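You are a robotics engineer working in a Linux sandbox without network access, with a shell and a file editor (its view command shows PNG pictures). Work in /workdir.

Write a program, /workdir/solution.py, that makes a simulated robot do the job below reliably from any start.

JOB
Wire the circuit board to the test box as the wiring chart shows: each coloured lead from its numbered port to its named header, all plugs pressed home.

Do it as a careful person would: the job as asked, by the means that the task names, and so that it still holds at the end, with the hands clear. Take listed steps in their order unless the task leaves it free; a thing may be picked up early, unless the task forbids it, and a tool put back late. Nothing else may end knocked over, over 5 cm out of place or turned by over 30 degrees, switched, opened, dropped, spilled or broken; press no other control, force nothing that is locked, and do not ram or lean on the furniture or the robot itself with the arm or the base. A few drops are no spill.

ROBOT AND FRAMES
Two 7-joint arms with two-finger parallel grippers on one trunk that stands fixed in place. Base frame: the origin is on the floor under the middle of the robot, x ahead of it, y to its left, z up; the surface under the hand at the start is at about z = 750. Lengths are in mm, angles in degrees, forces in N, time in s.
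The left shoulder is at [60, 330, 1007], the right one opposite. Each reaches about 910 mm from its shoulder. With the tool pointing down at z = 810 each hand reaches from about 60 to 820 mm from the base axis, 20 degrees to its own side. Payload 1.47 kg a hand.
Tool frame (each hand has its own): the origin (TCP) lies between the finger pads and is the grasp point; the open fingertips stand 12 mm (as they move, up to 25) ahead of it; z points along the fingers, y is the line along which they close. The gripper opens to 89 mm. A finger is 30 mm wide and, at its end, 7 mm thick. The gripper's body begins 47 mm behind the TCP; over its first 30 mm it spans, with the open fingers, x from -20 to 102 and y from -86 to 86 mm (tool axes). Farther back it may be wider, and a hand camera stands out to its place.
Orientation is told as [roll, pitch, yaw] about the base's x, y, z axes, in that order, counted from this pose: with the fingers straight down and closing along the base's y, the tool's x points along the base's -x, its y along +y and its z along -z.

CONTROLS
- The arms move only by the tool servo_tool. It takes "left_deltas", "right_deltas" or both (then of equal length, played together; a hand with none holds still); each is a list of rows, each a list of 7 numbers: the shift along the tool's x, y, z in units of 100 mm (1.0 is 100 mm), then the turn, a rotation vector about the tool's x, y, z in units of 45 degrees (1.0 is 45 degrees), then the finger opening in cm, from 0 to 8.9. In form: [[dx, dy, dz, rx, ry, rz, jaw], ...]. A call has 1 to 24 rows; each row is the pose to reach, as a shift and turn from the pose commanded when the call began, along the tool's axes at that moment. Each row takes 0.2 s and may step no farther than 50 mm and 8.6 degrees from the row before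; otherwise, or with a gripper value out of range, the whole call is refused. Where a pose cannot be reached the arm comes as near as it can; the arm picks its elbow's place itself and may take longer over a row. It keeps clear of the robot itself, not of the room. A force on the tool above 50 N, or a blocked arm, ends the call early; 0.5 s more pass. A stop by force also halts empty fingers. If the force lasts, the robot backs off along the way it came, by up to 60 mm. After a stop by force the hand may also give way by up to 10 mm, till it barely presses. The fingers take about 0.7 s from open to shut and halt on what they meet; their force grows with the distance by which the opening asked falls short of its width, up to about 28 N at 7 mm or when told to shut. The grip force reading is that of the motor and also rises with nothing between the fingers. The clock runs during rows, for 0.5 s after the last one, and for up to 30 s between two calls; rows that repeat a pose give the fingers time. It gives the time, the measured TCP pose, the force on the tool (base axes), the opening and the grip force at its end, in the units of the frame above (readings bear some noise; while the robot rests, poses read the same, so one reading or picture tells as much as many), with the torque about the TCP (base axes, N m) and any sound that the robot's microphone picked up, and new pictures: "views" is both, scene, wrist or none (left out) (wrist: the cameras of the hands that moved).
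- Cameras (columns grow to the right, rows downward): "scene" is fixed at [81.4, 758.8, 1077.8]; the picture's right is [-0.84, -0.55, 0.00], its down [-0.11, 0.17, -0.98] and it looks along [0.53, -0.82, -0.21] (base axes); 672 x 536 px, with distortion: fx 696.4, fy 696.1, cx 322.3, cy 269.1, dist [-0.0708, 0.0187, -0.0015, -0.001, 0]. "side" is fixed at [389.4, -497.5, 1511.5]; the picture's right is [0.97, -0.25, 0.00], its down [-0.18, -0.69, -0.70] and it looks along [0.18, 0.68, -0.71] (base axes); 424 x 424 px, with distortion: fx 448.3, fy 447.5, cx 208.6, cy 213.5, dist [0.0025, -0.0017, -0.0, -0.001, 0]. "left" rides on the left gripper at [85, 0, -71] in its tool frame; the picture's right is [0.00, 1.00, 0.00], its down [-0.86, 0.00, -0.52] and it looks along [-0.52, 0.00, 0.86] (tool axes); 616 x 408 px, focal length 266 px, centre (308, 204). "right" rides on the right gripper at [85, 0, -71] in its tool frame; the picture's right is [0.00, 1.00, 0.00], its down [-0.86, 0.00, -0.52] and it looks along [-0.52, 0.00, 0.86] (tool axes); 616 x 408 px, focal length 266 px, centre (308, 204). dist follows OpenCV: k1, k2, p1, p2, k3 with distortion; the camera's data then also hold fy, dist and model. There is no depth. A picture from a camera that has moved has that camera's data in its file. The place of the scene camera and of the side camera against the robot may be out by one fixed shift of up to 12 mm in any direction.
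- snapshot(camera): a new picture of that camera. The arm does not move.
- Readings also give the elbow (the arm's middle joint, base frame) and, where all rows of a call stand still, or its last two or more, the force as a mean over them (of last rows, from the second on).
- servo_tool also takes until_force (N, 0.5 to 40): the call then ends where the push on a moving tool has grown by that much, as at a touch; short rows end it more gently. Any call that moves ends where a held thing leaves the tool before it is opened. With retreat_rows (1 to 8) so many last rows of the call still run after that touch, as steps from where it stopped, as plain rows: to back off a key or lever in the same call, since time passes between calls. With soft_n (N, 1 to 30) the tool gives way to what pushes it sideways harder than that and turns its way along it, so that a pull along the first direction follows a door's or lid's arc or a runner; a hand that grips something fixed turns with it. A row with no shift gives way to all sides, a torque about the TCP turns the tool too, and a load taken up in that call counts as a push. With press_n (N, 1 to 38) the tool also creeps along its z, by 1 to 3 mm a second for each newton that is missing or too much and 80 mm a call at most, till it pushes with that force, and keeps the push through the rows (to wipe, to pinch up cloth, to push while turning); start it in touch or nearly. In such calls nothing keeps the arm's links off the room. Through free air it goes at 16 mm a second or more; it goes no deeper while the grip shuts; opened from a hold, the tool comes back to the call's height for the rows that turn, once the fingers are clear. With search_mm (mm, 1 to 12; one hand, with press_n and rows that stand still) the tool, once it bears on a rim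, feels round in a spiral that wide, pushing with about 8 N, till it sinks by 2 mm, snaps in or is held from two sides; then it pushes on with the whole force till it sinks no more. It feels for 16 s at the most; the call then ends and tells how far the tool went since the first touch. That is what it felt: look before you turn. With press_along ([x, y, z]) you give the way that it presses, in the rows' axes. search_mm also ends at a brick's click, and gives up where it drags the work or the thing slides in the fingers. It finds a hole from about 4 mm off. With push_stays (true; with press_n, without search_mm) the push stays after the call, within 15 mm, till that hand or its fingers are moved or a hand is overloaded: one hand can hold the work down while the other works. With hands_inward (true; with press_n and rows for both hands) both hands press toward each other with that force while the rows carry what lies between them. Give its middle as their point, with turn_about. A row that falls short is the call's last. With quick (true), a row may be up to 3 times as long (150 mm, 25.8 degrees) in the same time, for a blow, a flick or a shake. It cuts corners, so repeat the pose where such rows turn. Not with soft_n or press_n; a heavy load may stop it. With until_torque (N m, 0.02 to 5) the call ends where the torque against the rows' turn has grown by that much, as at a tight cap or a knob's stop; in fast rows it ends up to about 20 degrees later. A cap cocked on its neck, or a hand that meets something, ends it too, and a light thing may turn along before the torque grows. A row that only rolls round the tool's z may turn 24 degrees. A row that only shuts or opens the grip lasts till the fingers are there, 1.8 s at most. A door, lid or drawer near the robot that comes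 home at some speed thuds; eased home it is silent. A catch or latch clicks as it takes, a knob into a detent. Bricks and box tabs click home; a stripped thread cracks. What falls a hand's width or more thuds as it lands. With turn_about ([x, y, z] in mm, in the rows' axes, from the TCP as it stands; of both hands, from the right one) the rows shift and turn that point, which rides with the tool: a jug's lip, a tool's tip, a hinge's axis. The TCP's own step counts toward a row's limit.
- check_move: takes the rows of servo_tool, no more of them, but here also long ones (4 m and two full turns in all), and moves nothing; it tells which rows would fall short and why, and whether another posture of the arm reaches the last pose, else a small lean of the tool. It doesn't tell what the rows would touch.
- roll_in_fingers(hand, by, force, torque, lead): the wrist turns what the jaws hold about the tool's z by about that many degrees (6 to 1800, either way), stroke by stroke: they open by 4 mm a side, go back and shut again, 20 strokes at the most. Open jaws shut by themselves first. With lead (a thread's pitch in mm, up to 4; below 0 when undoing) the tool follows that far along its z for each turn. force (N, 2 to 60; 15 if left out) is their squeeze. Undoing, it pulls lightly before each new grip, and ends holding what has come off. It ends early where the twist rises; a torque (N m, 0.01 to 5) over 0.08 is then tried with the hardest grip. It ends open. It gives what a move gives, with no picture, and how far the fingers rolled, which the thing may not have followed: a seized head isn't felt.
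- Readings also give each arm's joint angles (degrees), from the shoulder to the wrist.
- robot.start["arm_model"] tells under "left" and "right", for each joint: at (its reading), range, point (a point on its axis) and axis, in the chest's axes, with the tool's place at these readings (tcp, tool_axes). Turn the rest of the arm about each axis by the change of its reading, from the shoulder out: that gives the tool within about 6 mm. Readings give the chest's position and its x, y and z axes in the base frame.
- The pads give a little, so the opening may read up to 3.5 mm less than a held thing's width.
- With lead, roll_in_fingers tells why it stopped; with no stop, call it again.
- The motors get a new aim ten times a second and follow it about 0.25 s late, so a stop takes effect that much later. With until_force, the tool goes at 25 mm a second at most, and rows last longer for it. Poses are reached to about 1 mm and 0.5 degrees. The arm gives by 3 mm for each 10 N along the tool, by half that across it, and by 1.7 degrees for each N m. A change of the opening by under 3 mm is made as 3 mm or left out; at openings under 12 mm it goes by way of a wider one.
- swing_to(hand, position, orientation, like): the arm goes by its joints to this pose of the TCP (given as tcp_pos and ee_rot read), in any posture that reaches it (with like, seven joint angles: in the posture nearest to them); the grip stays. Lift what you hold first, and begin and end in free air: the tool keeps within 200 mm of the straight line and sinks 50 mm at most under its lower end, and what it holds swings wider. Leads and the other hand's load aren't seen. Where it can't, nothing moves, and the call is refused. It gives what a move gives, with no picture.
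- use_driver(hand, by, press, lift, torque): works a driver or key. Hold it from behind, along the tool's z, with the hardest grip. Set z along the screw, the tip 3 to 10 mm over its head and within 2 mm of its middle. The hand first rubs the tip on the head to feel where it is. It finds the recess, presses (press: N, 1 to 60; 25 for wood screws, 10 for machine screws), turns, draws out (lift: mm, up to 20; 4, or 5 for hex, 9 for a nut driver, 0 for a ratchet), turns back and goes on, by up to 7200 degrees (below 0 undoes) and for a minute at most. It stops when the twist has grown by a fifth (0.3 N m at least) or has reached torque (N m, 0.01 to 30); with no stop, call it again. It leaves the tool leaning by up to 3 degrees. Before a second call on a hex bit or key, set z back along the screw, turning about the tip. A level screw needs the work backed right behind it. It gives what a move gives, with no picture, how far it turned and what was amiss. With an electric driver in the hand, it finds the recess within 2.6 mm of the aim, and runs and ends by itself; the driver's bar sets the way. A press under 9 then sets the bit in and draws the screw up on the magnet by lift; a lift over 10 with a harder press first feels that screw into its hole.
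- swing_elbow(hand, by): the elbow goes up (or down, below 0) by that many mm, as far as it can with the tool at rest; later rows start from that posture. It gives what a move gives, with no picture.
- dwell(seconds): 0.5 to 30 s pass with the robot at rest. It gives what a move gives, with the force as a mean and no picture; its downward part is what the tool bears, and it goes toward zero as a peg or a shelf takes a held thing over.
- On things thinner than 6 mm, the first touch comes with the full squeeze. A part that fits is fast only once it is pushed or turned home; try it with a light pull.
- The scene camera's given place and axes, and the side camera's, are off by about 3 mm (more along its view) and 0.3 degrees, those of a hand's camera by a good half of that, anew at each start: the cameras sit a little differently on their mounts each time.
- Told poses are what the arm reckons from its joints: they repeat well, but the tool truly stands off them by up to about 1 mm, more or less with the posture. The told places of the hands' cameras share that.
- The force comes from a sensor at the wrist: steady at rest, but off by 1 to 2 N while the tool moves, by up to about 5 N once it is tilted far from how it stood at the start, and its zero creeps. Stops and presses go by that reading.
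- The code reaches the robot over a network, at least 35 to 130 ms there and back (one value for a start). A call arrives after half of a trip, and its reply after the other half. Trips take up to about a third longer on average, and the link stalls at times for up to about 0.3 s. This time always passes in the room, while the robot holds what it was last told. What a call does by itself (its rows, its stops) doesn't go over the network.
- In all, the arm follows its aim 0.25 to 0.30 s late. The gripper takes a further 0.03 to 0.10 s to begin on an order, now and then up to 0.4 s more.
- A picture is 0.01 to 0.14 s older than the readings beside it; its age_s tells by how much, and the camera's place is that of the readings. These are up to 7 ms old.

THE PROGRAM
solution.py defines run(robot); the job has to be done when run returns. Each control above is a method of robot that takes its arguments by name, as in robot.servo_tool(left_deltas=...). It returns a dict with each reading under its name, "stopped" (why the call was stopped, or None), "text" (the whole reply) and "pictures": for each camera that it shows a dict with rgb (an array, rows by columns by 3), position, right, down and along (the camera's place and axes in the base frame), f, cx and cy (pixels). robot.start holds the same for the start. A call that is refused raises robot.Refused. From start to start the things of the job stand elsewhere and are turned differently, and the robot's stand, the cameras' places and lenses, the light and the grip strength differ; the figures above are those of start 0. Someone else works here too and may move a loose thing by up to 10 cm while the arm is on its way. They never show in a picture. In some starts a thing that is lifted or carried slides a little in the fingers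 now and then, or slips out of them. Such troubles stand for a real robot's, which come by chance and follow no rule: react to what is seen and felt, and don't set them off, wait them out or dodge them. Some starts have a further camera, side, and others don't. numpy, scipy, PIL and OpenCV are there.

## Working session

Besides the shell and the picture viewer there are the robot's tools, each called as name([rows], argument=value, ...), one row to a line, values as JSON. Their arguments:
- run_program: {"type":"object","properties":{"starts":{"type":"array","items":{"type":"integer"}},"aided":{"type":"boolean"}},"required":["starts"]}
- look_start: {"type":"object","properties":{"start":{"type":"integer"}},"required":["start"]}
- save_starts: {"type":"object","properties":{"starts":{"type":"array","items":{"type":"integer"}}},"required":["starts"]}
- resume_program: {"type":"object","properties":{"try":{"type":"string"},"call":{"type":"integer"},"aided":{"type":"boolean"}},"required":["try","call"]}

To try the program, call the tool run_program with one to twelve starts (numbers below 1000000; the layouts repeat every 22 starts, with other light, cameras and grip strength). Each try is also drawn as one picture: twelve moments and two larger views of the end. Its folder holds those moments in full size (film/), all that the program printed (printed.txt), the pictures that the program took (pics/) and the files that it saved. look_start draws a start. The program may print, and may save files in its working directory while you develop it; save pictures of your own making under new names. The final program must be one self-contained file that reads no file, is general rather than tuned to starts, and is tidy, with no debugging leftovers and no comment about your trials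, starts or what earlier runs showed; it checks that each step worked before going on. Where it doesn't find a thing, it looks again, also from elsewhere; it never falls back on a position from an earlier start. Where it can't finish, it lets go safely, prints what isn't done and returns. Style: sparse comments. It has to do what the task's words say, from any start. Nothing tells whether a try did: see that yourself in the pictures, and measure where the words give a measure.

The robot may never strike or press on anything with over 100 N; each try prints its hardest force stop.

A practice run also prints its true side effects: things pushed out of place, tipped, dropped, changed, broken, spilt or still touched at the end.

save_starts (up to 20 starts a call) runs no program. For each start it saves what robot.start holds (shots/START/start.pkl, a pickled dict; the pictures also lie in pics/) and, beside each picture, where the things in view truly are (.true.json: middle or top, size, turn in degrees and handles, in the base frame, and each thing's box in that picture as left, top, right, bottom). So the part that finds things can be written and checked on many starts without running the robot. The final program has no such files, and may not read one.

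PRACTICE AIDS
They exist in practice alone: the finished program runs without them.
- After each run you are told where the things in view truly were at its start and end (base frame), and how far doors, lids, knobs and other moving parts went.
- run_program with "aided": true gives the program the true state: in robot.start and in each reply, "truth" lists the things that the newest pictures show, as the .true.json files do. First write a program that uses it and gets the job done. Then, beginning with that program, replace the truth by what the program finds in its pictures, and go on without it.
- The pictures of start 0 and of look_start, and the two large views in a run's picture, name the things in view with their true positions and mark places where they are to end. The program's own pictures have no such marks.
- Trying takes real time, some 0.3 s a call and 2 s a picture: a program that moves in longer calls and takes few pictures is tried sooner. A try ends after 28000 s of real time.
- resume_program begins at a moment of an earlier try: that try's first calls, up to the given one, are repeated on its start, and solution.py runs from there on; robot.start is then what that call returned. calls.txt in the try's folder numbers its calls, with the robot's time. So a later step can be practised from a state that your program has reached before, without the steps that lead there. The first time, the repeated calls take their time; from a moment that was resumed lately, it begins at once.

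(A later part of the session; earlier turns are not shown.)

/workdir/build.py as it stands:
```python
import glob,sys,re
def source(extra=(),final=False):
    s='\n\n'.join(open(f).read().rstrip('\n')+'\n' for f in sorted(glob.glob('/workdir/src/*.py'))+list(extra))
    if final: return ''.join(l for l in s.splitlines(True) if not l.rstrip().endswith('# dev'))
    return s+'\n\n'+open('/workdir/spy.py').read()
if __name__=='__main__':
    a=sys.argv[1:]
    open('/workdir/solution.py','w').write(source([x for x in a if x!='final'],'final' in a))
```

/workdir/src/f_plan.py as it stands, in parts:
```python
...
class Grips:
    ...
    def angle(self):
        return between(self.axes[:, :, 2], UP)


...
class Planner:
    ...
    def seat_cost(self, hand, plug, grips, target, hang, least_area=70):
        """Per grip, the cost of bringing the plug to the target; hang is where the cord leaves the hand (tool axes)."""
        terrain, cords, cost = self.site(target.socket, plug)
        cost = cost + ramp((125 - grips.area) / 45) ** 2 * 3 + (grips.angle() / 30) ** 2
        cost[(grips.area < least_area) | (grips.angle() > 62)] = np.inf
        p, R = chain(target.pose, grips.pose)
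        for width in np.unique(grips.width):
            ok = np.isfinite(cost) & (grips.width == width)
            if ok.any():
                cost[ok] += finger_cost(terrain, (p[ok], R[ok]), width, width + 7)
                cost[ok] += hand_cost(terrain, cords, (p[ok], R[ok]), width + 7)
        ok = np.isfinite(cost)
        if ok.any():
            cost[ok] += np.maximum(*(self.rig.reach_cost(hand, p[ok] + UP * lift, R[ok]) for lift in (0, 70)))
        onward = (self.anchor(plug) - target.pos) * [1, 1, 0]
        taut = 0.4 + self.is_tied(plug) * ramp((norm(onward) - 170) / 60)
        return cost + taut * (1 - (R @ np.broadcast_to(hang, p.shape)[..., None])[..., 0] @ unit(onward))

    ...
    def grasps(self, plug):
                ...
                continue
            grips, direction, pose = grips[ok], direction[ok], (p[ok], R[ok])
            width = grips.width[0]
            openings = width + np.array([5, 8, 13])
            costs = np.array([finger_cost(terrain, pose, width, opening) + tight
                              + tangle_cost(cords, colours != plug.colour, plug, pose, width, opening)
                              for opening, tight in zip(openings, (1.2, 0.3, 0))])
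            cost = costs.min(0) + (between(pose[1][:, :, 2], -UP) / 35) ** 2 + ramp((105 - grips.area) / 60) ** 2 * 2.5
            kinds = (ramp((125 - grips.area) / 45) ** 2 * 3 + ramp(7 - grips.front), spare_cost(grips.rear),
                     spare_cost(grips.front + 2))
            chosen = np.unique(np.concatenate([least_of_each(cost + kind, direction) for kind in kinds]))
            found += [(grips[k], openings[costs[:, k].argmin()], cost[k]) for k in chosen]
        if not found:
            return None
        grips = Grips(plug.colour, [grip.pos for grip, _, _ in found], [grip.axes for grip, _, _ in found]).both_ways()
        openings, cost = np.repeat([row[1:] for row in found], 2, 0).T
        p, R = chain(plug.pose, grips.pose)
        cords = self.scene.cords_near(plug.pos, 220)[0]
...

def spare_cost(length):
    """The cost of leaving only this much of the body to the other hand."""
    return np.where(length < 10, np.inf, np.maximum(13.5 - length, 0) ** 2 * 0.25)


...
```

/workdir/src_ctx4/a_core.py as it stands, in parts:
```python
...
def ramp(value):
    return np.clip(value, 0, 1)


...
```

run_program(starts=[10,7])

```text
start 10: the program ran to its end; ended at 157 s after 46 calls; force stops 0; side effects: none; picture: runs/014_start10/film.png
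truly, at the start (base frame, mm): red lead middle [608.0, 156.0, 776.0]; red plug middle [654.0, 140.0, 765.0], turned 14.0 degrees; red plug middle [657.0, 82.0, 765.0], turned -37.0 degrees; blue lead middle [663.0, 129.0, 795.0]; blue plug middle [554.0, 19.0, 777.0], turned -99.0 degrees; blue plug middle [769.0, 153.0, 764.0], turned 173.0 degrees; white lead middle [543.0, 170.0, 786.0]; white plug middle [442.0, 115.0, 758.0], turned 126.0 degrees; white plug middle [552.0, 75.0, 784.0], turned -144.0 degrees; yellow lead middle [555.0, 22.0, 799.0]; yellow plug middle [601.0, 22.0, 784.0], turned 48.0 degrees; yellow plug middle [604.0, 98.0, 784.0], turned 155.0 degrees; green lead middle [564.0, 51.0, 790.0]; green plug middle [454.0, -45.0, 761.0], turned 28.0 degrees; green plug middle [565.0, 185.0, 780.0], turned -28.0 degrees; orange lead middle [669.0, 34.0, 786.0]
truly, at the end (base frame, mm): red lead middle [608.0, 156.0, 776.0]; red plug middle [654.0, 140.0, 765.0], turned 14.0 degrees; red plug middle [657.0, 82.0, 765.0], turned -37.0 degrees; blue lead middle [664.0, 83.0, 785.0]; blue plug middle [538.0, 7.0, 766.0], turned 178.0 degrees; blue plug middle [763.0, 153.0, 768.0], turned -153.0 degrees; white lead middle [460.0, 144.0, 786.0]; white plug middle [442.0, 117.0, 759.0], turned 138.0 degrees; white plug middle [507.0, 175.0, 787.0], turned 90.0 degrees; yellow lead middle [563.0, -23.0, 773.0]; yellow plug middle [600.0, 5.0, 764.0], turned -3.0 degrees; yellow plug middle [630.0, 25.0, 778.0], turned -90.0 degrees; green lead middle [566.0, 6.0, 777.0]; green plug middle [452.0, -46.0, 756.0], turned 1.0 degrees; green plug middle [577.0, 148.0, 779.0], turned -44.0 degrees; orange lead middle [613.0, -54.0, 773.0]
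Not done: blue plug in port 1, red plug in port 2, green plug in port 3, white plug in port 4, yellow plug in port 5, orange plug in port 6, blue plug in FAN, red plug in POWER, green plug in USB, yellow plug in CPU, orange plug in PANEL

start 7: the program ran to its end; ended at 178 s after 60 calls; force stops 0; side effects: none; picture: runs/014_start7/film.png
truly, at the start (base frame, mm): red lead middle [433.0, 404.0, 795.0]; red plug middle [423.0, 389.0, 784.0], turned 12.0 degrees; red plug middle [526.0, 375.0, 784.0], turned 106.0 degrees; blue lead middle [359.0, 476.0, 773.0]; blue plug middle [313.0, 404.0, 761.0], turned 98.0 degrees; blue plug middle [423.0, 541.0, 764.0], turned 176.0 degrees; white lead middle [378.0, 468.0, 772.0]; white plug middle [232.0, 463.0, 756.0], turned -76.0 degrees; white plug middle [571.0, 420.0, 767.0], turned -44.0 degrees; yellow lead middle [449.0, 352.0, 782.0]; yellow plug middle [404.0, 333.0, 765.0], turned 103.0 degrees; yellow plug middle [483.0, 441.0, 784.0], turned 162.0 degrees; green lead middle [537.0, 428.0, 791.0]; green plug middle [397.0, 504.0, 765.0], turned -31.0 degrees; green plug middle [676.0, 479.0, 766.0], turned -151.0 degrees; orange lead middle [357.0, 353.0, 776.0]
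truly, at the end (base frame, mm): red lead middle [550.0, 436.0, 802.0]; red plug middle [574.0, 427.0, 787.0], turned -68.0 degrees; red plug middle [535.0, 377.0, 783.0], turned 87.0 degrees; blue lead middle [359.0, 475.0, 773.0]; blue plug middle [313.0, 404.0, 761.0], turned 98.0 degrees; blue plug middle [423.0, 541.0, 764.0], turned 176.0 degrees; white lead middle [378.0, 467.0, 771.0]; white plug middle [232.0, 463.0, 756.0], turned -76.0 degrees; white plug middle [570.0, 421.0, 767.0], turned -39.0 degrees; yellow lead middle [511.0, 393.0, 798.0]; yellow plug middle [404.0, 332.0, 765.0], turned 107.0 degrees; yellow plug middle [615.0, 484.0, 816.0], turned 134.0 degrees; green lead middle [542.0, 431.0, 790.0]; green plug middle [396.0, 504.0, 765.0], turned -29.0 degrees; green plug middle [676.0, 479.0, 765.0], turned -151.0 degrees; orange lead middle [362.0, 360.0, 778.0]
Not done: blue plug in port 1, red plug in port 2, green plug in port 3, white plug in port 4, orange plug in port 6, blue plug in FAN, green plug in USB, white plug in SERIAL, yellow plug in CPU, orange plug in PANEL
```

```bash
cd /workdir; python lg.py 14 -a -w170 | grep -v -E 'shares|seated'; python build.py
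```

```text
== 014_start7
1 go None l [-0.1 -0.4 0.3] [-3. -50. -16. 155. -2. 36. -17.] r [0. -0. 0.2] [38. -7. 19. 119. -38. 51. 77.]
2 go None l [0. -0. -0.7] [-22. -34. -7. 156. -0. 38. 18.] r [-0.4 0.2 -0.8] [41. 54. 27. 48. -18. 62. 16.]
3 go None l [-0.3 0.9 0.] [-39. 23. -48. 78. 17. 86. -86.] r [0.5 0.5 0.9] [33. 17. 23. 122. -25. 6. 35.]
4 go None l [0.2 -0.4 -2.6] [-41. -64. -21. 168. 5. 58. -7.] r [-0.5 -0.7 -0.6] [15. 44. 40. 77. -8. 41. 5.]
5 go None l [-0.3 -0.9 1.6] [-24. -2. -13. 120. 8. 59. 5.] r [-0.6 0.3 0.6] [-18. 18. 23. 79. -7. 85. 4.]
6 go None r [-28.9 -103.2 20.1] [30. 29. 50. 106. -71. 46. 78.] l [1.3 0.5 -1.3] [-50. 20. -32. 78. 10. 85. -81.]
7 go None l [-1.9 0.1 0.3] [-2. 24. -3. 84. -7. 75. 41.] r [0.6 1.7 2.9] [-21. 18. 27. 79. -8. 85. 5.]
7 survey [2, 2, 2, 2, 2, 2] 0 []
7 STEP 0 0.9 l red [-39.3 5.9 34.5] direct w12 o25 a138 r-55 f13 ang10 tilt10 [0.9 1.4 1.9 5.2 6.1 6.2 9.4 9.5]
8 go None l [-0.6 -0.4 0.6] [-7. -4. -2. 135. 0. 59. 2.] r [0.1 0.1 0.] [-21. 18. 27. 79. -8. 84. 5.]
8 near 0.62 fit 0.79 0.94 [0. 0. 0.] [0. 0.3 -0.4]
10 down None [0.2 0.4 0.] [0.6 0.1 -0.3]
11 shut 12.4 [12.] [134.1] [0.4 0.2 -0.2] None
12 carry None [-0.2 -0.4 0.5] [0.7 -0.6 0.2] 12.4 [-7. -2. -2. 139. 0. 53. 2.]
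12 way direct {'direct': 0.3, 'pass': inf, 'pass twice': 4.6, 'shift': 11.0}
12 seat left POWER tool [[0.0, -0.98, -0.17], [0.0, 0.17, -0.98]]
13 carry None [0.3 0.5 -0.4] [0. 0. 0.1] 12.0 [-7. 14. -1. 120. -9. 53. -47.]
14 go None r [0.4 0.2 0.7] [1. 51. 56. 97. 37. 14. -4.] l [0.1 -0.1 0.] [-7. 14. -1. 120. -9. 53. -47.]
14 held [0.5 0.8] 0.0 fit 0.89 508.22 [0. -0.3 2.5] [-0.1 2.5 0.3]
14 area [92.8] angle [12.5] cost 1.93
22 probe (0, 0) [0.4 -0.1] 7.8 7.1@6/1 5.9@10/1 4.8@14/2 2.9@14/1 0.2@19/1SNAP 0.1 [0. -0.1 0.1] 12.0
25 let go None [0.6 0.7 -0.5] [56.5 -63.3 206.6]
27 go None l [-0.6 -0.4 1.] [-21. -47. -5. 164. -6. 44. 24.] r [-0.2 -0.5 0.4] [47. 43. 10. 70. -8. 42. 14.]
28 go None l [1.2 0. -1.9] [-35. 25. -53. 78. 20. 87. -87.] r [0.7 -0.3 -0.6] [20. 21. 33. 118. 14. 6. -5.]
29 go None l [0.5 -0.3 1.5] [-12. -20. -39. 139. 17. 48. -13.] r [0.1 -0.3 -1.2] [-10. 17. 13. 79. -4. 84. 2.]
30 go None l [0.9 -0.3 -0.4] [-6. 6. -27. 109. 6. 68. 10.] r [0.4 0.3 0.2] [-10. 17. 13. 79. -4. 84. 2.]
31 go None r [-47.7 -163.8 26.2] [39. 28. 44. 97. -57. 56. 67.] l [1.4 -0.1 0.1] [-43. 22. -42. 78. 14. 86. -84.]
32 go None l [1.6 0.6 -1.4] [12. 36. -4. 70. -22. 87. 55.] r [-0.6 1. -1.4] [-11. 17. 14. 80. -4. 84. 2.]
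33 go None l [-1.2 -0.4 -0.7] [-8. 23. -3. 85. 1. 76. 34.] r [-0.3 -0.3 0.5] [-11. 17. 14. 79. -4. 84. 2.]
33 survey [2, 2, 1, 2, 2, 2] 1 []
33 STEP 1 5.2 l yellow [38.8 -1.1 34.5] direct w12 o25 a118 r-57 f14 ang10 tilt10 [3.6 5.2 7.8 8.6 9.2 9.6 9.7 10.1]
34 go None l [0. 0.6 0.8] [-15. -7. -4. 141. 10. 39. -52.] r [0.4 -0.2 0.2] [-11. 17. 14. 79. -4. 84. 2.]
34 near 0.57 fit 0.6 0.89 [-0.1 0. -0.] [0.4 -0. 0.4]
36 down None [-0.6 -0.1 0.5] [0.2 0.4 1.4]
37 shut 12.9 [12.] [106.2] [-0.1 -0.8 3.2] None
38 carry None [-0.4 1.5 -1.4] [1.1 0.5 0.] 13.1 [-13. -1. -4. 142. 13. 32. -54.]
38 way direct {'direct': 2.5, 'pass': inf, 'pass twice': 6.0, 'shift': 11.0}
38 seat left port 5 tool [[0.0, -0.98, 0.17], [0.0, -0.17, -0.98]]
39 carry STOP the force on the tool changed by [-128.8 66. 6.9] [0.5 -0.5 -2.1] 13.1 [-14. -6. -4. 140. 11. 38. -52.]
40 HEARD: POP
40 carry None [0.1 1.2 0.5] [-0.1 0.3 -0.8] 13.1 [-16. 22. -3. 105. 13. 49. -72.]
41 go None r [0.2 0.1 0.2] [12. 48. 37. 74. 40. 36. 3.] l [-0.2 0.1 -0.3] [-16. 22. -3. 105. 13. 49. -72.]
41 held [0.6 0.8] 1.1 fit 0.79 360.49 [-2.5 -1.3 -0.8] [11.1 -7.4 -1.1]
41 area [119.5] angle [20.5] cost 2.4
42 carry None [0. -0.1 0.3] [0.6 0.9 -0.9] 13.1 [-24. 29. 0. 94. 23. 64. -82.]
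43 go None r [0.3 0.5 -0.7] [11. 48. 38. 74. 41. 36. 2.] l [-0.1 0.1 0.1] [-24. 29. 0. 94. 22. 64. -82.]
44 go None r [-0.1 -1.1 -0.2] [70. 49. -20. 65. 15. 24. 92.] l [-0. 0.1 -0.1] [-24. 29. 0. 94. 22. 64. -82.]
44 held [0.6 0.8 0.8] 0.9 fit 0.83 344.57 [-2.7 -1.9 1.4] [0.9 13.9 1.9]
44 area [78.8] angle [12.2] cost 5.05
45 carry None [0.8 1.5 0.4] [0.5 1.3 -0.5] 12.9 [-16. 33. -3. 84. 10. 72. -69.]
46 go None r [-0. -0.4 0.2] [11. 48. 38. 74. 40. 36. 3.] l [-0.6 -2. 0.] [-16. 34. -3. 84. 10. 72. -69.]
47 go None r [0.3 -0.4 -0.8] [70. 49. -20. 65. 15. 24. 92.] l [0.1 0.5 -0.1] [-16. 34. -3. 84. 10. 72. -69.]
47 held [0.5 0.8 0.8] 0.9 fit 0.77 300.03 [0.1 -0.5 0.4] [0.1 1.1 0.4]
47 area [69.3] angle [12.1] cost 5.04
55 probe (0, 0) [1.2 -1.2] 7.5 7.0@6/1 6.3@9/3 6.3@13/2 4.2@16/0 0.1@16/2SNAP 0.1 [0.4 0.2 -0.3] 12.4
58 let go None [-0. 0.3 -0.2] [189.1 -62.7 234.]
60 go None l [0.4 -0.3 0.9] [-52. 19. -29. 79. 9. 85. -81.] r [-0.4 0.1 1.] [24. 19. -30. 79. 9. 85. -6.]
60 end 263 MB
== 014_start10
2 go None l [0.6 -0.1 -0.3] [20. -55. -16. 158. -26. 40. 21.] r [0.1 0.3 0.3] [9. -30. 33. 138. -14. 39. 52.]
3 go None l [-0.2 -0.5 0.2] [44. -2. -34. 127. 9. 35. 4.] r [0.3 -0.8 -1.4] [4. 18. 33. 106. -19. 39. 48.]
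4 go None l [-1.5 0.8 0.6] [9. 24. -52. 78. 19. 87. -42.] r [-0.3 -0.6 1.7] [11. -12. 40. 147. -66. 20. 115.]
5 go None l [0.9 -0.5 -1.3] [32. -24. -39. 148. 16. 29. -14.] r [-0.1 1. 0.1] [50. -11. -22. 144. 9. 15. 24.]
6 go None l [0.6 0.4 1.2] [29. 35. -36. 74. 29. 75. -8.] r [0.2 -0.8 -0.4] [38. 41. -22. 62. 21. 75. 17.]
7 go None r [0.2 0.1 0.6] [103. 40. -40. 89. -22. 54. 80.] l [-0.2 0. -1.] [9. 24. -52. 79. 19. 86. -42.]
8 go None r [0.1 -0.2 -0.1] [41. 29. -64. 78. 26. 88. -21.]
8 survey [2, 2, 2, 2, 2, 2] 0 []
8 STEP 0 3.1 l white [-11.5 -45.1 35.1] direct w12 o20 a117 r-50 f10 ang10 tilt10 [3.1 3.7 4.1 5.8 6.4 6.7 6.8 6.9]
9 go None l [-0.1 -0.2 0.7] [38. 25. -18. 98. 18. 64. -131.] r [-0.1 0. 0.3] [41. 29. -64. 78. 25. 88. -21.]
9 near 0.26 fit 0.62 0.5 [0.1 -0.1 0.] [1.2 -0.8 1.6]
11 down None [-0.2 0. -0.3] [-0.1 -0.2 0.5]
12 shut 12.0 [12.] [118.] [0.8 -2.8 1.5] None
13 carry None [0.2 1. -0.5] [-0. -0.2 -0.1] 12.0 [36. 27. -15. 102. 20. 58. -134.]
13 way direct {'direct': 0.3, 'pass': inf, 'pass twice': 5.5, 'shift': 11.0}
13 seat left SERIAL tool [[0.0, 0.98, -0.17], [0.0, -0.17, -0.98]]
15 carry None [0.2 0.1 -0.5] [-0. -0.3 -0.1] 12.0 [61. 14. -47. 129. 29. 43. 83.]
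16 go None r [0.6 0.3 0.7] [-46. -53. 103. 148. -9. -30. 157.] l [0.2 -0.1 0.3] [61. 14. -47. 129. 29. 43. 83.]
16 held [0.4 0.8] 0.0 fit 0.56 181.45 [-1.9 -0.3 1.4] [0.5 11.2 -0.4]
16 area [80.1] angle [21.2] cost 3.62
22 probe (0, 0) [-0.6 -0.8] 7.2 6.6@5/0 5.1@10/3 0.8@7/2SNAP -0.2 [0.1 -0.2 0.4] 12.0
25 let go None [0.3 0.2 0.] [-57.9 114. 192.3]
27 go None l [0.2 -0.8 -0.2] [53. -12. -43. 142. -16. 23. 24.] r [-0.5 0.2 0.2] [-96. -13. 132. 120. -2. 28. 41.]
28 go None l [0.1 0.2 0.5] [34. -47. -42. 168. -30. 23. 24.] r [0.2 0. 0.2] [-100. 23. 138. 152. -80. 24. 112.]
29 go None l [0.4 0.7 0.2] [114. -35. -110. 104. -11. 51. 6.] r [0.2 -0.2 -0.7] [-38. 42. 71. 100. -30. 45. 40.]
30 go None l [-0.2 -0.2 0.5] [159. -44. -130. 69. -33. 76. 26.] r [-0.2 -0.2 0.2] [2. 50. 52. 60. -38. 81. 44.]
31 go None l [0. -0.7 1.3] [110. -24. -126. 79. -19. 86. -18.]
31 untwist left [109.9 -24.1 -126.5 78.6 -19.2 86.5 -18.]
32 survey [2, 2, 2, 2, 2, 2] 1 []
32 STEP 1 4.0 l orange [55.8 72.6 34.6] direct w12 o25 a137 r-52 f8 ang20 tilt9 [4. 5.6 5.8 6.7 6.9 7.2 7.9 7.9]
33 go None l [-1.2 -0.9 0.7] [5. 38. 14. 78. -10. 73. 1.] r [-1.2 0.1 -0.8] [-52. 29. 65. 79. -26. 88. 11.]
33 near 0.69 fit 0.69 0.88 [-0.1 -0.1 -0.2] [-1.8 -0.3 -0.1]
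35 down None [-0.6 0.4 -0.6] [-0.2 0. 0.3]
36 shut 12.0 [12.] [133.1] [-0.1 -0.4 0.6] None
37 carry None [0.1 0.2 0.3] [0. 0. -0.2] 12.0 [4. 37. 13. 86. -10. 64. 2.]
37 way direct {'direct': 1.5, 'pass': inf, 'pass twice': inf, 'shift': 11.0}
37 seat left PANEL tool [[0.94, 0.0, 0.34], [0.34, 0.0, -0.94]]
38 carry None [-0.9 -0.2 0.4] [-0.2 -0.3 0.1] 12.0 [24. 17. 9. 123. -31. 26. 58.]
39 go None r [-0.5 0. 0.1] [-63. 58. 77. 128. 9. 29. -6.] l [0.2 0.4 -0.1] [23. 17. 9. 123. -31. 26. 58.]
39 held [0.6 0.7] 0.0 fit 0.86 409.47 [-6.8 -0.4 0.2] [0.2 23.7 -0.]
39 area [20.6] angle [3.7] cost inf
40 go None r [-1.5 0.3 0.7] [-52. 28. 65. 79. -25. 88. 11.]
40 way shift {'direct': inf, 'pass': inf, 'pass twice': inf, 'shift': 11.0}
40 lay down [-31.3 -232.7 51.4]
41 carry None [-0.1 0.1 0.2] [-0.2 -0.4 0.] 12.0 [-4. 57. 51. 86. -0. 50. -90.]
42 carry None [-0.4 -0.3 -0.2] [-0.2 -0.4 -0.3] 12.0 [-3. 59. 49. 86. -1. 48. -91.]
44 let go None [0.4 0.2 0.1] [3.6 -173.3 171.2]
46 go None l [-1.6 0.2 -1.4] [-48. 18. 23. 80. -6. 84. -26.] r [0.1 -0.1 -0.4] [-50. 29. 64. 78. -26. 89. 11.]
46 end 259 MB
```

```bash
cd /workdir; cat > ed.py <<'E'
R='/workdir/src/c_rig.py';G='/workdir/src/g_act.py';F='/workdir/src/f_plan.py';S='/workdir/src/e_scene.py';A='/workdir/src/a_core.py';D='/workdir/src/d_colour.py';B='/workdir/src/b_calib.py'
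def sub(f,a,b):
    s=open(f).read()
    assert s.count(a)==1,(f,a,s.count(a))
    open(f,'w').write(s.replace(a,b))
def btw(f,a,b,new):
    s=open(f).read();assert s.count(a)==1,(a,s.count(a));i=s.index(a);j=s.index(b,i) if b else len(s)
    open(f,'w').write(s[:i]+new+s[j:])
E
python - <<'E'
from ed import *
sub(F,"cost = cost + ramp((125 - grips.area) / 45) ** 2 * 3 + (grips.angle() / 30) ** 2","cost = cost + slip_cost(grips.area) + (grips.angle() / 30) ** 2")
sub(F,"kinds = (ramp((125 - grips.area) / 45) ** 2 * 3 + ramp(7 - grips.front), spare_cost(grips.rear),\n                     spare_cost(grips.front + 2))","kinds = slip_cost(grips.area) + ramp(6 - grips.front), spare_cost(grips.rear), spare_cost(grips.front + 2)")
sub(F,'def spare_cost(length):','''def slip_cost(area):
    """The cost of pressing a plug home with only this much pad on it."""
    return ramp((125 - area) / 45) ** 2 * 2.5 + ramp((230 - area) / 130) * 0.8


def spare_cost(length):''')
E
python build.py
```

```text
(no output)
```

run_program(starts=[44,45,46,47,48,49,50,51,52,53,54,55])

```text
start 44: the program ran to its end; ended at 2455 s after 892 calls; force stops 0; side effects: none; picture: runs/015_start44/film.png
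truly, at the start (base frame, mm): red lead middle [492.0, 146.0, 775.0]; red plug middle [470.0, -2.0, 765.0], turned -130.0 degrees; red plug middle [517.0, 99.0, 784.0], turned 23.0 degrees; blue lead middle [509.0, 228.0, 762.0]; blue plug middle [455.0, 244.0, 761.0], turned -33.0 degrees; blue plug middle [473.0, 104.0, 765.0], turned 134.0 degrees; white lead middle [559.0, 101.0, 793.0]; white plug middle [629.0, 57.0, 784.0], turned 33.0 degrees; white plug middle [509.0, 47.0, 784.0], turned 14.0 degrees; yellow lead middle [533.0, -2.0, 793.0]; yellow plug middle [647.0, -123.0, 761.0], turned -96.0 degrees; yellow plug middle [502.0, 167.0, 784.0], turned -130.0 degrees; green lead middle [549.0, -79.0, 773.0]; green plug middle [437.0, 63.0, 759.0], turned 28.0 degrees; green plug middle [616.0, -45.0, 764.0], turned -35.0 degrees; orange lead middle [674.0, -142.0, 763.0]
truly, at the end (base frame, mm): red lead middle [633.0, 103.0, 812.0]; red plug middle [619.0, 25.0, 788.0], turned 90.0 degrees; red plug middle [727.0, 133.0, 817.0], turned -89.0 degrees; blue lead middle [613.0, 143.0, 826.0]; blue plug middle [727.0, 175.0, 816.0], turned -91.0 degrees; blue plug middle [576.0, 148.0, 788.0], turned 0.0 degrees; white lead middle [626.0, 103.0, 831.0]; white plug middle [727.0, 49.0, 816.0], turned -90.0 degrees; white plug middle [508.0, 125.0, 787.0], turned 90.0 degrees; yellow lead middle [605.0, 17.0, 823.0]; yellow plug middle [726.0, 7.0, 817.0], turned -90.0 degrees; yellow plug middle [619.0, 110.0, 787.0], turned -91.0 degrees; green lead middle [628.0, 104.0, 838.0]; green plug middle [725.0, 94.0, 819.0], turned -92.0 degrees; green plug middle [507.0, 65.0, 787.0], turned 90.0 degrees; orange lead middle [625.0, -33.0, 800.0]
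All six leads are wired and pressed home.

start 45: the program did not end by itself; ended at 226 s after 92 calls; force stops 0; side effects: none; picture: runs/015_start45/film.png
truly, at the start (base frame, mm): red lead middle [530.0, 111.0, 761.0]; red plug middle [556.0, 34.0, 765.0], turned -27.0 degrees; red plug middle [485.0, 166.0, 757.0], turned 26.0 degrees; blue lead middle [700.0, 47.0, 788.0]; blue plug middle [737.0, 140.0, 756.0], turned -74.0 degrees; white lead middle [665.0, -5.0, 794.0]; white plug middle [586.0, -21.0, 784.0], turned 122.0 degrees; white plug middle [664.0, -135.0, 764.0], turned 168.0 degrees; yellow lead middle [560.0, -94.0, 791.0]; yellow plug middle [629.0, 3.0, 784.0], turned 159.0 degrees; yellow plug middle [630.0, -157.0, 784.0], turned 124.0 degrees; green lead middle [641.0, -104.0, 776.0]; green plug middle [595.0, 46.0, 768.0], turned 175.0 degrees; green plug middle [743.0, -254.0, 766.0], turned -132.0 degrees; orange lead middle [713.0, -79.0, 790.0]; orange plug middle [585.0, -204.0, 765.0], turned 41.0 degrees
truly, at the end (base frame, mm): red lead middle [530.0, 111.0, 761.0]; red plug middle [556.0, 34.0, 765.0], turned -27.0 degrees; red plug middle [485.0, 166.0, 757.0], turned 26.0 degrees; blue lead middle [694.0, 45.0, 784.0]; blue plug middle [736.0, 140.0, 757.0], turned -74.0 degrees; blue plug middle [765.0, -103.0, 764.0], turned -170.0 degrees; white lead middle [590.0, -16.0, 782.0]; white plug middle [507.0, -25.0, 787.0], turned -90.0 degrees; white plug middle [662.0, -141.0, 765.0], turned -175.0 degrees; yellow lead middle [557.0, -33.0, 789.0]; yellow plug middle [610.0, -5.0, 780.0], turned 144.0 degrees; yellow plug middle [620.0, -40.0, 787.0], turned 90.0 degrees; green lead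 middle [639.0, -103.0, 773.0]; green plug middle [607.0, 47.0, 764.0], turned 161.0 degrees; green plug middle [740.0, -253.0, 766.0], turned -132.0 degrees; orange lead middle [712.0, -79.0, 790.0]

start 46: the program ran to its end; ended at 3033 s after 1112 calls; force stops 1, the hardest at 50 N; side effects: none; picture: runs/015_start46/film.png
truly, at the start (base frame, mm): red lead middle [549.0, -50.0, 781.0]; red plug middle [583.0, -191.0, 765.0], turned -113.0 degrees; red plug middle [589.0, -37.0, 784.0], turned -174.0 degrees; blue lead middle [529.0, -37.0, 783.0]; blue plug middle [652.0, -119.0, 766.0], turned -141.0 degrees; blue plug middle [473.0, 17.0, 764.0], turned -148.0 degrees; white lead middle [643.0, 62.0, 774.0]; white plug middle [536.0, -33.0, 784.0], turned -169.0 degrees; white plug middle [750.0, 128.0, 756.0], turned 65.0 degrees; yellow lead middle [474.0, -122.0, 776.0]; yellow plug middle [513.0, -73.0, 785.0], turned 135.0 degrees; yellow plug middle [459.0, -25.0, 762.0], turned 43.0 degrees; green lead middle [615.0, -96.0, 777.0]; green plug middle [613.0, 42.0, 765.0], turned -68.0 degrees; green plug middle [616.0, -82.0, 784.0], turned 166.0 degrees; orange lead middle [608.0, -105.0, 796.0]
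truly, at the end (base frame, mm): red lead middle [653.0, -80.0, 819.0]; red plug middle [726.0, -17.0, 817.0], turned 90.0 degrees; red plug middle [620.0, -125.0, 787.0], turned 91.0 degrees; blue lead middle [632.0, 32.0, 805.0]; blue plug middle [727.0, 25.0, 816.0], turned -91.0 degrees; blue plug middle [574.0, -2.0, 788.0], turned 1.0 degrees; white lead middle [619.0, -46.0, 811.0]; white plug middle [507.0, -25.0, 787.0], turned 91.0 degrees; white plug middle [727.0, -101.0, 816.0], turned -90.0 degrees; yellow lead middle [631.0, -77.0, 822.0]; yellow plug middle [727.0, -143.0, 817.0], turned 89.0 degrees; yellow plug middle [620.0, -40.0, 787.0], turned -90.0 degrees; green lead middle [603.0, -83.0, 800.0]; green plug middle [507.0, -85.0, 787.0], turned 90.0 degrees; green plug middle [726.0, -61.0, 819.0], turned 91.0 degrees; orange lead middle [646.0, -161.0, 829.0]
All six leads are wired and pressed home.

start 47: the program ran to its end; ended at 3842 s after 1261 calls; force stops 2, the hardest at 50 N; side effects: suction cup tipped; suction cup tipped; picture: runs/015_start47/film.png
truly, at the start (base frame, mm): red lead middle [571.0, 248.0, 765.0]; red plug middle [759.0, 266.0, 760.0], turned -22.0 degrees; red plug middle [454.0, 227.0, 761.0], turned -24.0 degrees; blue lead middle [597.0, 116.0, 782.0]; blue plug middle [654.0, 0.0, 765.0], turned -141.0 degrees; blue plug middle [528.0, 64.0, 784.0], turned -145.0 degrees; white lead middle [549.0, 157.0, 779.0]; white plug middle [495.0, 44.0, 784.0], turned -92.0 degrees; white plug middle [455.0, 181.0, 762.0], turned 149.0 degrees; yellow lead middle [608.0, 60.0, 776.0]; yellow plug middle [641.0, -38.0, 766.0], turned 9.0 degrees; yellow plug middle [584.0, 200.0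, 764.0], turned -116.0 degrees; green lead middle [474.0, 118.0, 793.0]; green plug middle [498.0, 141.0, 784.0], turned -47.0 degrees; green plug middle [578.0, 174.0, 765.0], turned -83.0 degrees; orange lead middle [553.0, 32.0, 790.0]
truly, at the end (base frame, mm): red lead middle [583.0, 113.0, 847.0]; red plug middle [572.0, 126.0, 778.0], turned 52.0 degrees; red plug middle [620.0, 26.0, 789.0], turned -90.0 degrees; blue lead middle [623.0, 88.0, 839.0]; blue plug middle [575.0, 147.0, 788.0], turned 180.0 degrees; blue plug middle [597.0, 125.0, 774.0], turned -160.0 degrees; white lead middle [605.0, 81.0, 830.0]; white plug middle [726.0, 50.0, 818.0], turned -90.0 degrees; white plug middle [507.0, 125.0, 787.0], turned -90.0 degrees; yellow lead middle [638.0, 42.0, 832.0]; yellow plug middle [620.0, 111.0, 788.0], turned 90.0 degrees; yellow plug middle [727.0, 7.0, 816.0], turned 90.0 degrees; green lead middle [600.0, 88.0, 834.0]; green plug middle [507.0, 65.0, 787.0], turned 90.0 degrees; green plug middle [727.0, 91.0, 817.0], turned -89.0 degrees; orange lead middle [611.0, -18.0, 813.0]
Not done: blue plug in port 1, red plug in port 2

start 48: the program ran to its end; ended at 4000 s after 1426 calls; force stops 3, the hardest at 56 N; side effects: none; picture: runs/015_start48/film.png
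truly, at the start (base frame, mm): red lead middle [614.0, 126.0, 774.0]; red plug middle [513.0, -6.0, 784.0], turned -28.0 degrees; red plug middle [729.0, 205.0, 761.0], turned 156.0 degrees; blue lead middle [598.0, -3.0, 777.0]; blue plug middle [532.0, 80.0, 765.0], turned 128.0 degrees; blue plug middle [543.0, -145.0, 765.0], turned 140.0 degrees; white lead middle [682.0, 123.0, 770.0]; white plug middle [659.0, 71.0, 765.0], turned -9.0 degrees; white plug middle [749.0, 121.0, 765.0], turned 31.0 degrees; yellow lead middle [449.0, -128.0, 765.0]; yellow plug middle [459.0, 11.0, 762.0], turned -28.0 degrees; yellow plug middle [486.0, -194.0, 768.0], turned 88.0 degrees; green lead middle [481.0, -184.0, 769.0]; green plug middle [439.0, -186.0, 756.0], turned -92.0 degrees; green plug middle [429.0, -125.0, 757.0], turned 87.0 degrees; orange lead middle [616.0, -6.0, 793.0]
truly, at the end (base frame, mm): red lead middle [679.0, -11.0, 817.0]; red plug middle [621.0, -73.0, 789.0], turned 90.0 degrees; red plug middle [726.0, 31.0, 819.0], turned 91.0 degrees; blue lead middle [571.0, -14.0, 792.0]; blue plug middle [558.0, 96.0, 750.0], turned 127.0 degrees; blue plug middle [579.0, 34.0, 776.0], turned -100.0 degrees; white lead middle [611.0, 15.0, 805.0]; white plug middle [727.0, -51.0, 817.0], turned -90.0 degrees; white plug middle [507.0, 25.0, 787.0], turned -90.0 degrees; yellow lead middle [620.0, -58.0, 809.0]; yellow plug middle [620.0, 10.0, 787.0], turned 89.0 degrees; yellow plug middle [727.0, -93.0, 817.0], turned -91.0 degrees; green lead middle [535.0, -145.0, 796.0]; green plug middle [502.0, -245.0, 759.0], turned -64.0 degrees; green plug middle [507.0, -35.0, 787.0], turned 90.0 degrees; orange lead middle [622.0, -101.0, 817.0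]
Not done: blue plug in port 1, green plug in port 3, blue plug in FAN

start 49: the program ran to its end; ended at 2202 s after 797 calls; force stops 2, the hardest at 56 N; side effects: none; picture: runs/015_start49/film.png
truly, at the start (base frame, mm): red lead middle [508.0, -87.0, 798.0]; red plug middle [508.0, -156.0, 784.0], turned -116.0 degrees; red plug middle [497.0, -116.0, 784.0], turned 33.0 degrees; blue lead middle [602.0, 197.0, 757.0]; blue plug middle [499.0, 203.0, 756.0], turned -33.0 degrees; blue plug middle [742.0, 142.0, 759.0], turned 160.0 degrees; white lead middle [657.0, 16.0, 772.0]; white plug middle [664.0, -42.0, 768.0], turned -11.0 degrees; white plug middle [658.0, -87.0, 766.0], turned 146.0 degrees; yellow lead middle [586.0, -185.0, 785.0]; yellow plug middle [747.0, -254.0, 764.0], turned -99.0 degrees; yellow plug middle [543.0, -40.0, 784.0], turned -144.0 degrees; green lead middle [621.0, -240.0, 774.0]; green plug middle [613.0, -203.0, 765.0], turned -76.0 degrees; green plug middle [602.0, -132.0, 784.0], turned -76.0 degrees; orange lead middle [567.0, -222.0, 779.0]
truly, at the end (base frame, mm): red lead middle [621.0, -95.0, 811.0]; red plug middle [725.0, -19.0, 819.0], turned 91.0 degrees; red plug middle [620.0, -125.0, 787.0], turned 89.0 degrees; blue lead middle [645.0, 17.0, 808.0]; blue plug middle [575.0, -2.0, 787.0], turned 180.0 degrees; blue plug middle [727.0, 25.0, 816.0], turned -90.0 degrees; white lead middle [610.0, -93.0, 812.0]; white plug middle [507.0, -25.0, 787.0], turned 90.0 degrees; white plug middle [727.0, -101.0, 816.0], turned -90.0 degrees; yellow lead middle [631.0, -139.0, 805.0]; yellow plug middle [727.0, -143.0, 817.0], turned 90.0 degrees; yellow plug middle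 [620.0, -40.0, 787.0], turned -91.0 degrees; green lead middle [647.0, -119.0, 822.0]; green plug middle [727.0, -59.0, 816.0], turned 90.0 degrees; green plug middle [508.0, -85.0, 787.0], turned -89.0 degrees; orange lead middle [612.0, -160.0, 830.0]
All six leads are wired and pressed home.

start 50: the program ran to its end; ended at 1599 s after 571 calls; force stops 0; side effects: none; picture: runs/015_start50/film.png
truly, at the start (base frame, mm): red lead middle [529.0, 140.0, 788.0]; red plug middle [444.0, 188.0, 756.0], turned 35.0 degrees; red plug middle [558.0, 23.0, 784.0], turned 143.0 degrees; blue lead middle [591.0, 180.0, 775.0]; blue plug middle [572.0, 98.0, 784.0], turned 118.0 degrees; blue plug middle [549.0, 190.0, 766.0], turned -99.0 degrees; white lead middle [526.0, 251.0, 766.0]; white plug middle [489.0, 304.0, 756.0], turned -135.0 degrees; white plug middle [500.0, 183.0, 766.0], turned -14.0 degrees; yellow lead middle [599.0, -91.0, 771.0]; yellow plug middle [655.0, 3.0, 766.0], turned -102.0 degrees; yellow plug middle [645.0, -143.0, 757.0], turned 93.0 degrees; green lead middle [625.0, -146.0, 758.0]; green plug middle [427.0, -99.0, 757.0], turned 106.0 degrees; green plug middle [754.0, -163.0, 756.0], turned 24.0 degrees; orange lead middle [636.0, -80.0, 774.0]
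truly, at the end (base frame, mm): red lead middle [623.0, 112.0, 818.0]; red plug middle [727.0, 133.0, 817.0], turned 90.0 degrees; red plug middle [620.0, 25.0, 787.0], turned -91.0 degrees; blue lead middle [661.0, 195.0, 802.0]; blue plug middle [727.0, 174.0, 818.0], turned 90.0 degrees; blue plug middle [575.0, 148.0, 787.0], turned 180.0 degrees; white lead middle [650.0, 85.0, 835.0]; white plug middle [507.0, 125.0, 787.0], turned -91.0 degrees; white plug middle [727.0, 49.0, 816.0], turned -90.0 degrees; yellow lead middle [652.0, 33.0, 818.0]; yellow plug middle [620.0, 110.0, 787.0], turned -90.0 degrees; yellow plug middle [727.0, 6.0, 817.0], turned -90.0 degrees; green lead middle [616.0, 54.0, 822.0]; green plug middle [507.0, 67.0, 789.0], turned -90.0 degrees; green plug middle [727.0, 91.0, 817.0], turned 90.0 degrees; orange lead middle [623.0, 2.0, 799.0]
All six leads are wired and pressed home.

start 51: the program ran to its end; ended at 4083 s after 1278 calls; force stops 2, the hardest at 50 N; side effects: none; picture: runs/015_start51/film.png
truly, at the start (base frame, mm): red lead middle [433.0, 404.0, 795.0]; red plug middle [423.0, 389.0, 784.0], turned 12.0 degrees; red plug middle [526.0, 375.0, 784.0], turned 106.0 degrees; blue lead middle [359.0, 476.0, 773.0]; blue plug middle [313.0, 404.0, 761.0], turned 98.0 degrees; blue plug middle [423.0, 541.0, 764.0], turned 176.0 degrees; white lead middle [378.0, 468.0, 772.0]; white plug middle [232.0, 463.0, 756.0], turned -76.0 degrees; white plug middle [571.0, 420.0, 767.0], turned -44.0 degrees; yellow lead middle [449.0, 352.0, 782.0]; yellow plug middle [404.0, 333.0, 765.0], turned 103.0 degrees; yellow plug middle [483.0, 440.0, 784.0], turned 162.0 degrees; green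 lead middle [537.0, 428.0, 791.0]; green plug middle [397.0, 504.0, 765.0], turned -31.0 degrees; green plug middle [676.0, 478.0, 766.0], turned -151.0 degrees; orange lead middle [357.0, 353.0, 776.0]
truly, at the end (base frame, mm): red lead middle [509.0, 485.0, 809.0]; red plug middle [527.0, 421.0, 787.0], turned -45.0 degrees; red plug middle [526.0, 573.0, 817.0], turned -44.0 degrees; blue lead middle [466.0, 474.0, 833.0]; blue plug middle [496.0, 602.0, 817.0], turned 136.0 degrees; blue plug middle [408.0, 476.0, 787.0], turned 45.0 degrees; white lead middle [506.0, 454.0, 833.0]; white plug middle [585.0, 513.0, 817.0], turned 134.0 degrees; white plug middle [377.0, 411.0, 788.0], turned 135.0 degrees; yellow lead middle [519.0, 481.0, 813.0]; yellow plug middle [615.0, 483.0, 817.0], turned 134.0 degrees; yellow plug middle [467.0, 481.0, 787.0], turned -46.0 degrees; green lead middle [500.0, 468.0, 824.0]; green plug middle [419.0, 369.0, 787.0], turned -44.0 degrees; green plug middle [556.0, 543.0, 816.0], turned -45.0 degrees; orange lead middle [521.0, 407.0, 817.0]
All six leads are wired and pressed home.

start 52: the program ran to its end; ended at 2239 s after 842 calls; force stops 4, the hardest at 57 N; side effects: none; picture: runs/015_start52/film.png
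truly, at the start (base frame, mm): red lead middle [488.0, 36.0, 764.0]; red plug middle [453.0, 141.0, 758.0], turned -85.0 degrees; red plug middle [438.0, -138.0, 758.0], turned 80.0 degrees; blue lead middle [546.0, 19.0, 791.0]; blue plug middle [614.0, 56.0, 784.0], turned 51.0 degrees; blue plug middle [507.0, -91.0, 784.0], turned 25.0 degrees; white lead middle [538.0, -26.0, 788.0]; white plug middle [500.0, -137.0, 765.0], turned -111.0 degrees; white plug middle [575.0, 86.0, 769.0], turned -37.0 degrees; yellow lead middle [586.0, -256.0, 765.0]; yellow plug middle [654.0, -138.0, 764.0], turned -73.0 degrees; yellow plug middle [478.0, -237.0, 756.0], turned -22.0 degrees; green lead middle [652.0, -173.0, 776.0]; green plug middle [745.0, -258.0, 756.0], turned -81.0 degrees; green plug middle [653.0, -68.0, 765.0], turned -154.0 degrees; orange lead middle [646.0, -85.0, 785.0]
truly, at the end (base frame, mm): red lead middle [620.0, -22.0, 829.0]; red plug middle [620.0, -75.0, 787.0], turned 90.0 degrees; red plug middle [726.0, 32.0, 817.0], turned -90.0 degrees; blue lead middle [611.0, 39.0, 815.0]; blue plug middle [575.0, 48.0, 787.0], turned 0.0 degrees; blue plug middle [727.0, 75.0, 816.0], turned -91.0 degrees; white lead middle [611.0, -49.0, 824.0]; white plug middle [727.0, -51.0, 816.0], turned 90.0 degrees; white plug middle [507.0, 25.0, 787.0], turned -90.0 degrees; yellow lead middle [648.0, -103.0, 811.0]; yellow plug middle [726.0, -93.0, 817.0], turned 90.0 degrees; yellow plug middle [620.0, 10.0, 787.0], turned 90.0 degrees; green lead middle [609.0, -59.0, 835.0]; green plug middle [507.0, -35.0, 787.0], turned -90.0 degrees; green plug middle [727.0, -9.0, 816.0], turned -90.0 degrees; orange lead middle [667.0, -101.0, 817.0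]
All six leads are wired and pressed home.

start 53: the program ran to its end; ended at 2681 s after 1006 calls; force stops 0; side effects: none; picture: runs/015_start53/film.png
truly, at the start (base frame, mm): red lead middle [488.0, -54.0, 770.0]; red plug middle [509.0, -88.0, 764.0], turned 84.0 degrees; red plug middle [471.0, -70.0, 764.0], turned 10.0 degrees; blue lead middle [626.0, 120.0, 789.0]; blue plug middle [636.0, 31.0, 784.0], turned 133.0 degrees; blue plug middle [626.0, 140.0, 768.0], turned 44.0 degrees; white lead middle [600.0, 160.0, 780.0]; white plug middle [744.0, 224.0, 757.0], turned -53.0 degrees; white plug middle [498.0, 72.0, 784.0], turned 90.0 degrees; yellow lead middle [565.0, -16.0, 776.0]; yellow plug middle [608.0, -106.0, 766.0], turned -19.0 degrees; yellow plug middle [510.0, 135.0, 764.0], turned 116.0 degrees; green lead middle [612.0, -200.0, 760.0]; green plug middle [442.0, -170.0, 756.0], turned 48.0 degrees; green plug middle [748.0, -149.0, 765.0], turned -150.0 degrees; orange lead middle [748.0, -19.0, 783.0]
truly, at the end (base frame, mm): red lead middle [701.0, 22.0, 811.0]; red plug middle [727.0, 83.0, 817.0], turned -91.0 degrees; red plug middle [620.0, -25.0, 787.0], turned -90.0 degrees; blue lead middle [649.0, 102.0, 800.0]; blue plug middle [575.0, 98.0, 787.0], turned 1.0 degrees; blue plug middle [728.0, 123.0, 818.0], turned -91.0 degrees; white lead middle [640.0, 56.0, 811.0]; white plug middle [727.0, -1.0, 816.0], turned -90.0 degrees; white plug middle [508.0, 74.0, 788.0], turned 89.0 degrees; yellow lead middle [618.0, 6.0, 827.0]; yellow plug middle [620.0, 60.0, 787.0], turned -89.0 degrees; yellow plug middle [727.0, -43.0, 817.0], turned 89.0 degrees; green lead middle [620.0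, 32.0, 804.0]; green plug middle [507.0, 15.0, 787.0], turned 90.0 degrees; green plug middle [727.0, 41.0, 816.0], turned -91.0 degrees; orange lead middle [653.0, -92.0, 806.0]
All six leads are wired and pressed home.

start 54: the program ran to its end; ended at 3712 s after 1275 calls; force stops 1, the hardest at 50 N; side effects: none; picture: runs/015_start54/film.png
truly, at the start (base frame, mm): red lead middle [608.0, 156.0, 776.0]; red plug middle [654.0, 140.0, 765.0], turned 14.0 degrees; red plug middle [657.0, 82.0, 765.0], turned -37.0 degrees; blue lead middle [663.0, 129.0, 795.0]; blue plug middle [554.0, 19.0, 777.0], turned -99.0 degrees; blue plug middle [769.0, 153.0, 764.0], turned 173.0 degrees; white lead middle [543.0, 170.0, 786.0]; white plug middle [442.0, 115.0, 758.0], turned 126.0 degrees; white plug middle [552.0, 75.0, 784.0], turned -144.0 degrees; yellow lead middle [555.0, 22.0, 799.0]; yellow plug middle [601.0, 22.0, 784.0], turned 48.0 degrees; yellow plug middle [604.0, 98.0, 784.0], turned 155.0 degrees; green lead middle [564.0, 51.0, 790.0]; green plug middle [454.0, -45.0, 761.0], turned 28.0 degrees; green plug middle [565.0, 185.0, 780.0], turned -28.0 degrees; orange lead middle [669.0, 34.0, 786.0]
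truly, at the end (base frame, mm): red lead middle [640.0, 111.0, 844.0]; red plug middle [727.0, 183.0, 816.0], turned -91.0 degrees; red plug middle [620.0, 75.0, 787.0], turned 89.0 degrees; blue lead middle [631.0, 147.0, 837.0]; blue plug middle [575.0, 197.0, 788.0], turned -180.0 degrees; blue plug middle [727.0, 225.0, 817.0], turned 90.0 degrees; white lead middle [569.0, 214.0, 788.0]; white plug middle [569.0, 321.0, 760.0], turned -111.0 degrees; white plug middle [507.0, 175.0, 787.0], turned 89.0 degrees; yellow lead middle [633.0, 83.0, 833.0]; yellow plug middle [726.0, 57.0, 817.0], turned -90.0 degrees; yellow plug middle [620.0, 159.0, 788.0], turned -91.0 degrees; green lead middle [619.0, 109.0, 824.0]; green plug middle [507.0, 116.0, 789.0], turned -89.0 degrees; green plug middle [727.0, 141.0, 817.0], turned 89.0 degrees; orange lead middle [617.0, 29.0, 844.0]
Not done: white plug in port 4

start 55: the program ran to its end; ended at 3488 s after 1217 calls; force stops 0; side effects: none; picture: runs/015_start55/film.png
truly, at the start (base frame, mm): red lead middle [504.0, 144.0, 775.0]; red plug middle [536.0, 234.0, 764.0], turned -114.0 degrees; red plug middle [453.0, 39.0, 760.0], turned 40.0 degrees; blue lead middle [517.0, 281.0, 766.0]; blue plug middle [444.0, 231.0, 756.0], turned 31.0 degrees; blue plug middle [571.0, 250.0, 765.0], turned -96.0 degrees; white lead middle [566.0, 216.0, 769.0]; white plug middle [660.0, 253.0, 771.0], turned -64.0 degrees; white plug middle [463.0, 128.0, 764.0], turned -103.0 degrees; yellow lead middle [626.0, -46.0, 778.0]; yellow plug middle [624.0, 4.0, 765.0], turned -48.0 degrees; yellow plug middle [632.0, 38.0, 784.0], turned 8.0 degrees; green lead middle [657.0, 80.0, 797.0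]; green plug middle [635.0, 127.0, 784.0], turned 84.0 degrees; green plug middle [540.0, 7.0, 765.0], turned 113.0 degrees; orange lead middle [615.0, -59.0, 764.0]
truly, at the end (base frame, mm): red lead middle [642.0, 160.0, 819.0]; red plug middle [726.0, 183.0, 817.0], turned -90.0 degrees; red plug middle [620.0, 75.0, 787.0], turned 90.0 degrees; blue lead middle [555.0, 240.0, 792.0]; blue plug middle [575.0, 198.0, 787.0], turned 179.0 degrees; blue plug middle [520.0, 316.0, 758.0], turned 96.0 degrees; white lead middle [624.0, 156.0, 811.0]; white plug middle [727.0, 99.0, 817.0], turned -90.0 degrees; white plug middle [507.0, 175.0, 787.0], turned -90.0 degrees; yellow lead middle [650.0, 107.0, 810.0]; yellow plug middle [727.0, 57.0, 817.0], turned -90.0 degrees; yellow plug middle [620.0, 160.0, 787.0], turned -89.0 degrees; green lead middle [648.0, 156.0, 829.0]; green plug middle [726.0, 142.0, 817.0], turned -90.0 degrees; green plug middle [508.0, 116.0, 788.0], turned 90.0 degrees; orange lead middle [592.0, 12.0, 802.0]
Not done: blue plug in port 1
```

```bash
cd /workdir; tail -5 runs/015_start45/log.txt; cat runs/015_start45/printed.txt | tail; tail -3 runs/015_start45/calls.txt; awk '/Mem/{print $7}' /tmp/mem.txt | sort -n | head -3; dmesg 2>/dev/null | tail -3; for s in 44 46 47 48 49 50 51 52 53 54 55; do f=runs/015_start$s/log.txt; echo $s steps $(grep -c STEP $f) pops $(grep -c POP $f) thud $(grep -c THUD $f) setb $(grep -c SETBACK $f) tug $(grep -c TUG $f) exc $(grep -c Traceback $f) $(tail -1 $f); done; cat runs/015_start*/log.txt | grep SETBACK | sed 's/.*SETBACK//' | cut -c1-70 | sort | uniq -c | sort -rn
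```

```text
[91 t=219 r=381 c=35] untwist left [ 174.8  -70.2  -83.2   29.1  105.9  -93.3 -149.6]
[92 t=226 r=385 c=35] shares [0.7 0.7 0.8 0.8 0.5 0.5 0.5 0.6]
[92 t=226 r=389 c=39]    seated? SERIAL [-0.5 -0.  -0.3] 1.54 0.86 178.18
[92 t=226 r=389 c=40]    seated? CPU [ 0.1  0.1 -0.2] 1.93 0.94 488.43
[92 t=226 r=390 c=41] survey [2, 2, 1, 2, 2, 2] 2 []
90 218.3 s servo_tool
91 219.4 s servo_tool
92 225.6 s swing_to
1255
1279
1303
44 steps 33 pops 2 thud 0 setb 5 tug 16 exc 0 [892 t=2455 r=4379 c=261] end 254 MB
46 steps 49 pops 0 thud 2 setb 5 tug 37 exc 0 [1112 t=3033 r=4920 c=309] end 253 MB
47 steps 60 pops 6 thud 3 setb 24 tug 23 exc 0 [1261 t=3842 r=8635 c=421] end 250 MB
48 steps 60 pops 2 thud 0 setb 17 tug 33 exc 0 [1426 t=4000 r=7059 c=455] end 251 MB
49 steps 34 pops 0 thud 0 setb 13 tug 19 exc 0 [797 t=2202 r=3785 c=260] end 251 MB
50 steps 20 pops 0 thud 0 setb 4 tug 7 exc 0 [571 t=1599 r=2703 c=189] end 250 MB
51 steps 49 pops 3 thud 1 setb 11 tug 30 exc 0 [1278 t=4083 r=6636 c=400] end 262 MB
52 steps 29 pops 0 thud 0 setb 5 tug 12 exc 0 [842 t=2238 r=3931 c=244] end 249 MB
53 steps 43 pops 3 thud 0 setb 12 tug 27 exc 0 [1006 t=2681 r=4324 c=301] end 253 MB
54 steps 60 pops 2 thud 1 setb 16 tug 45 exc 0 [1275 t=3712 r=6128 c=406] end 277 MB
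55 steps 60 pops 2 thud 0 setb 4 tug 46 exc 0 [1217 t=3488 r=5415 c=368] end 253 MB
     52  the fingers missed the cord
     16  the lead could not be carried
     14  the plug was not seated
     11  the plug has moved
      8  the plug has slipped out
      7  the fingers missed the plug
      4  the hand did not get there
      4  something lies under the fingers
      1  the hands did not meet
```

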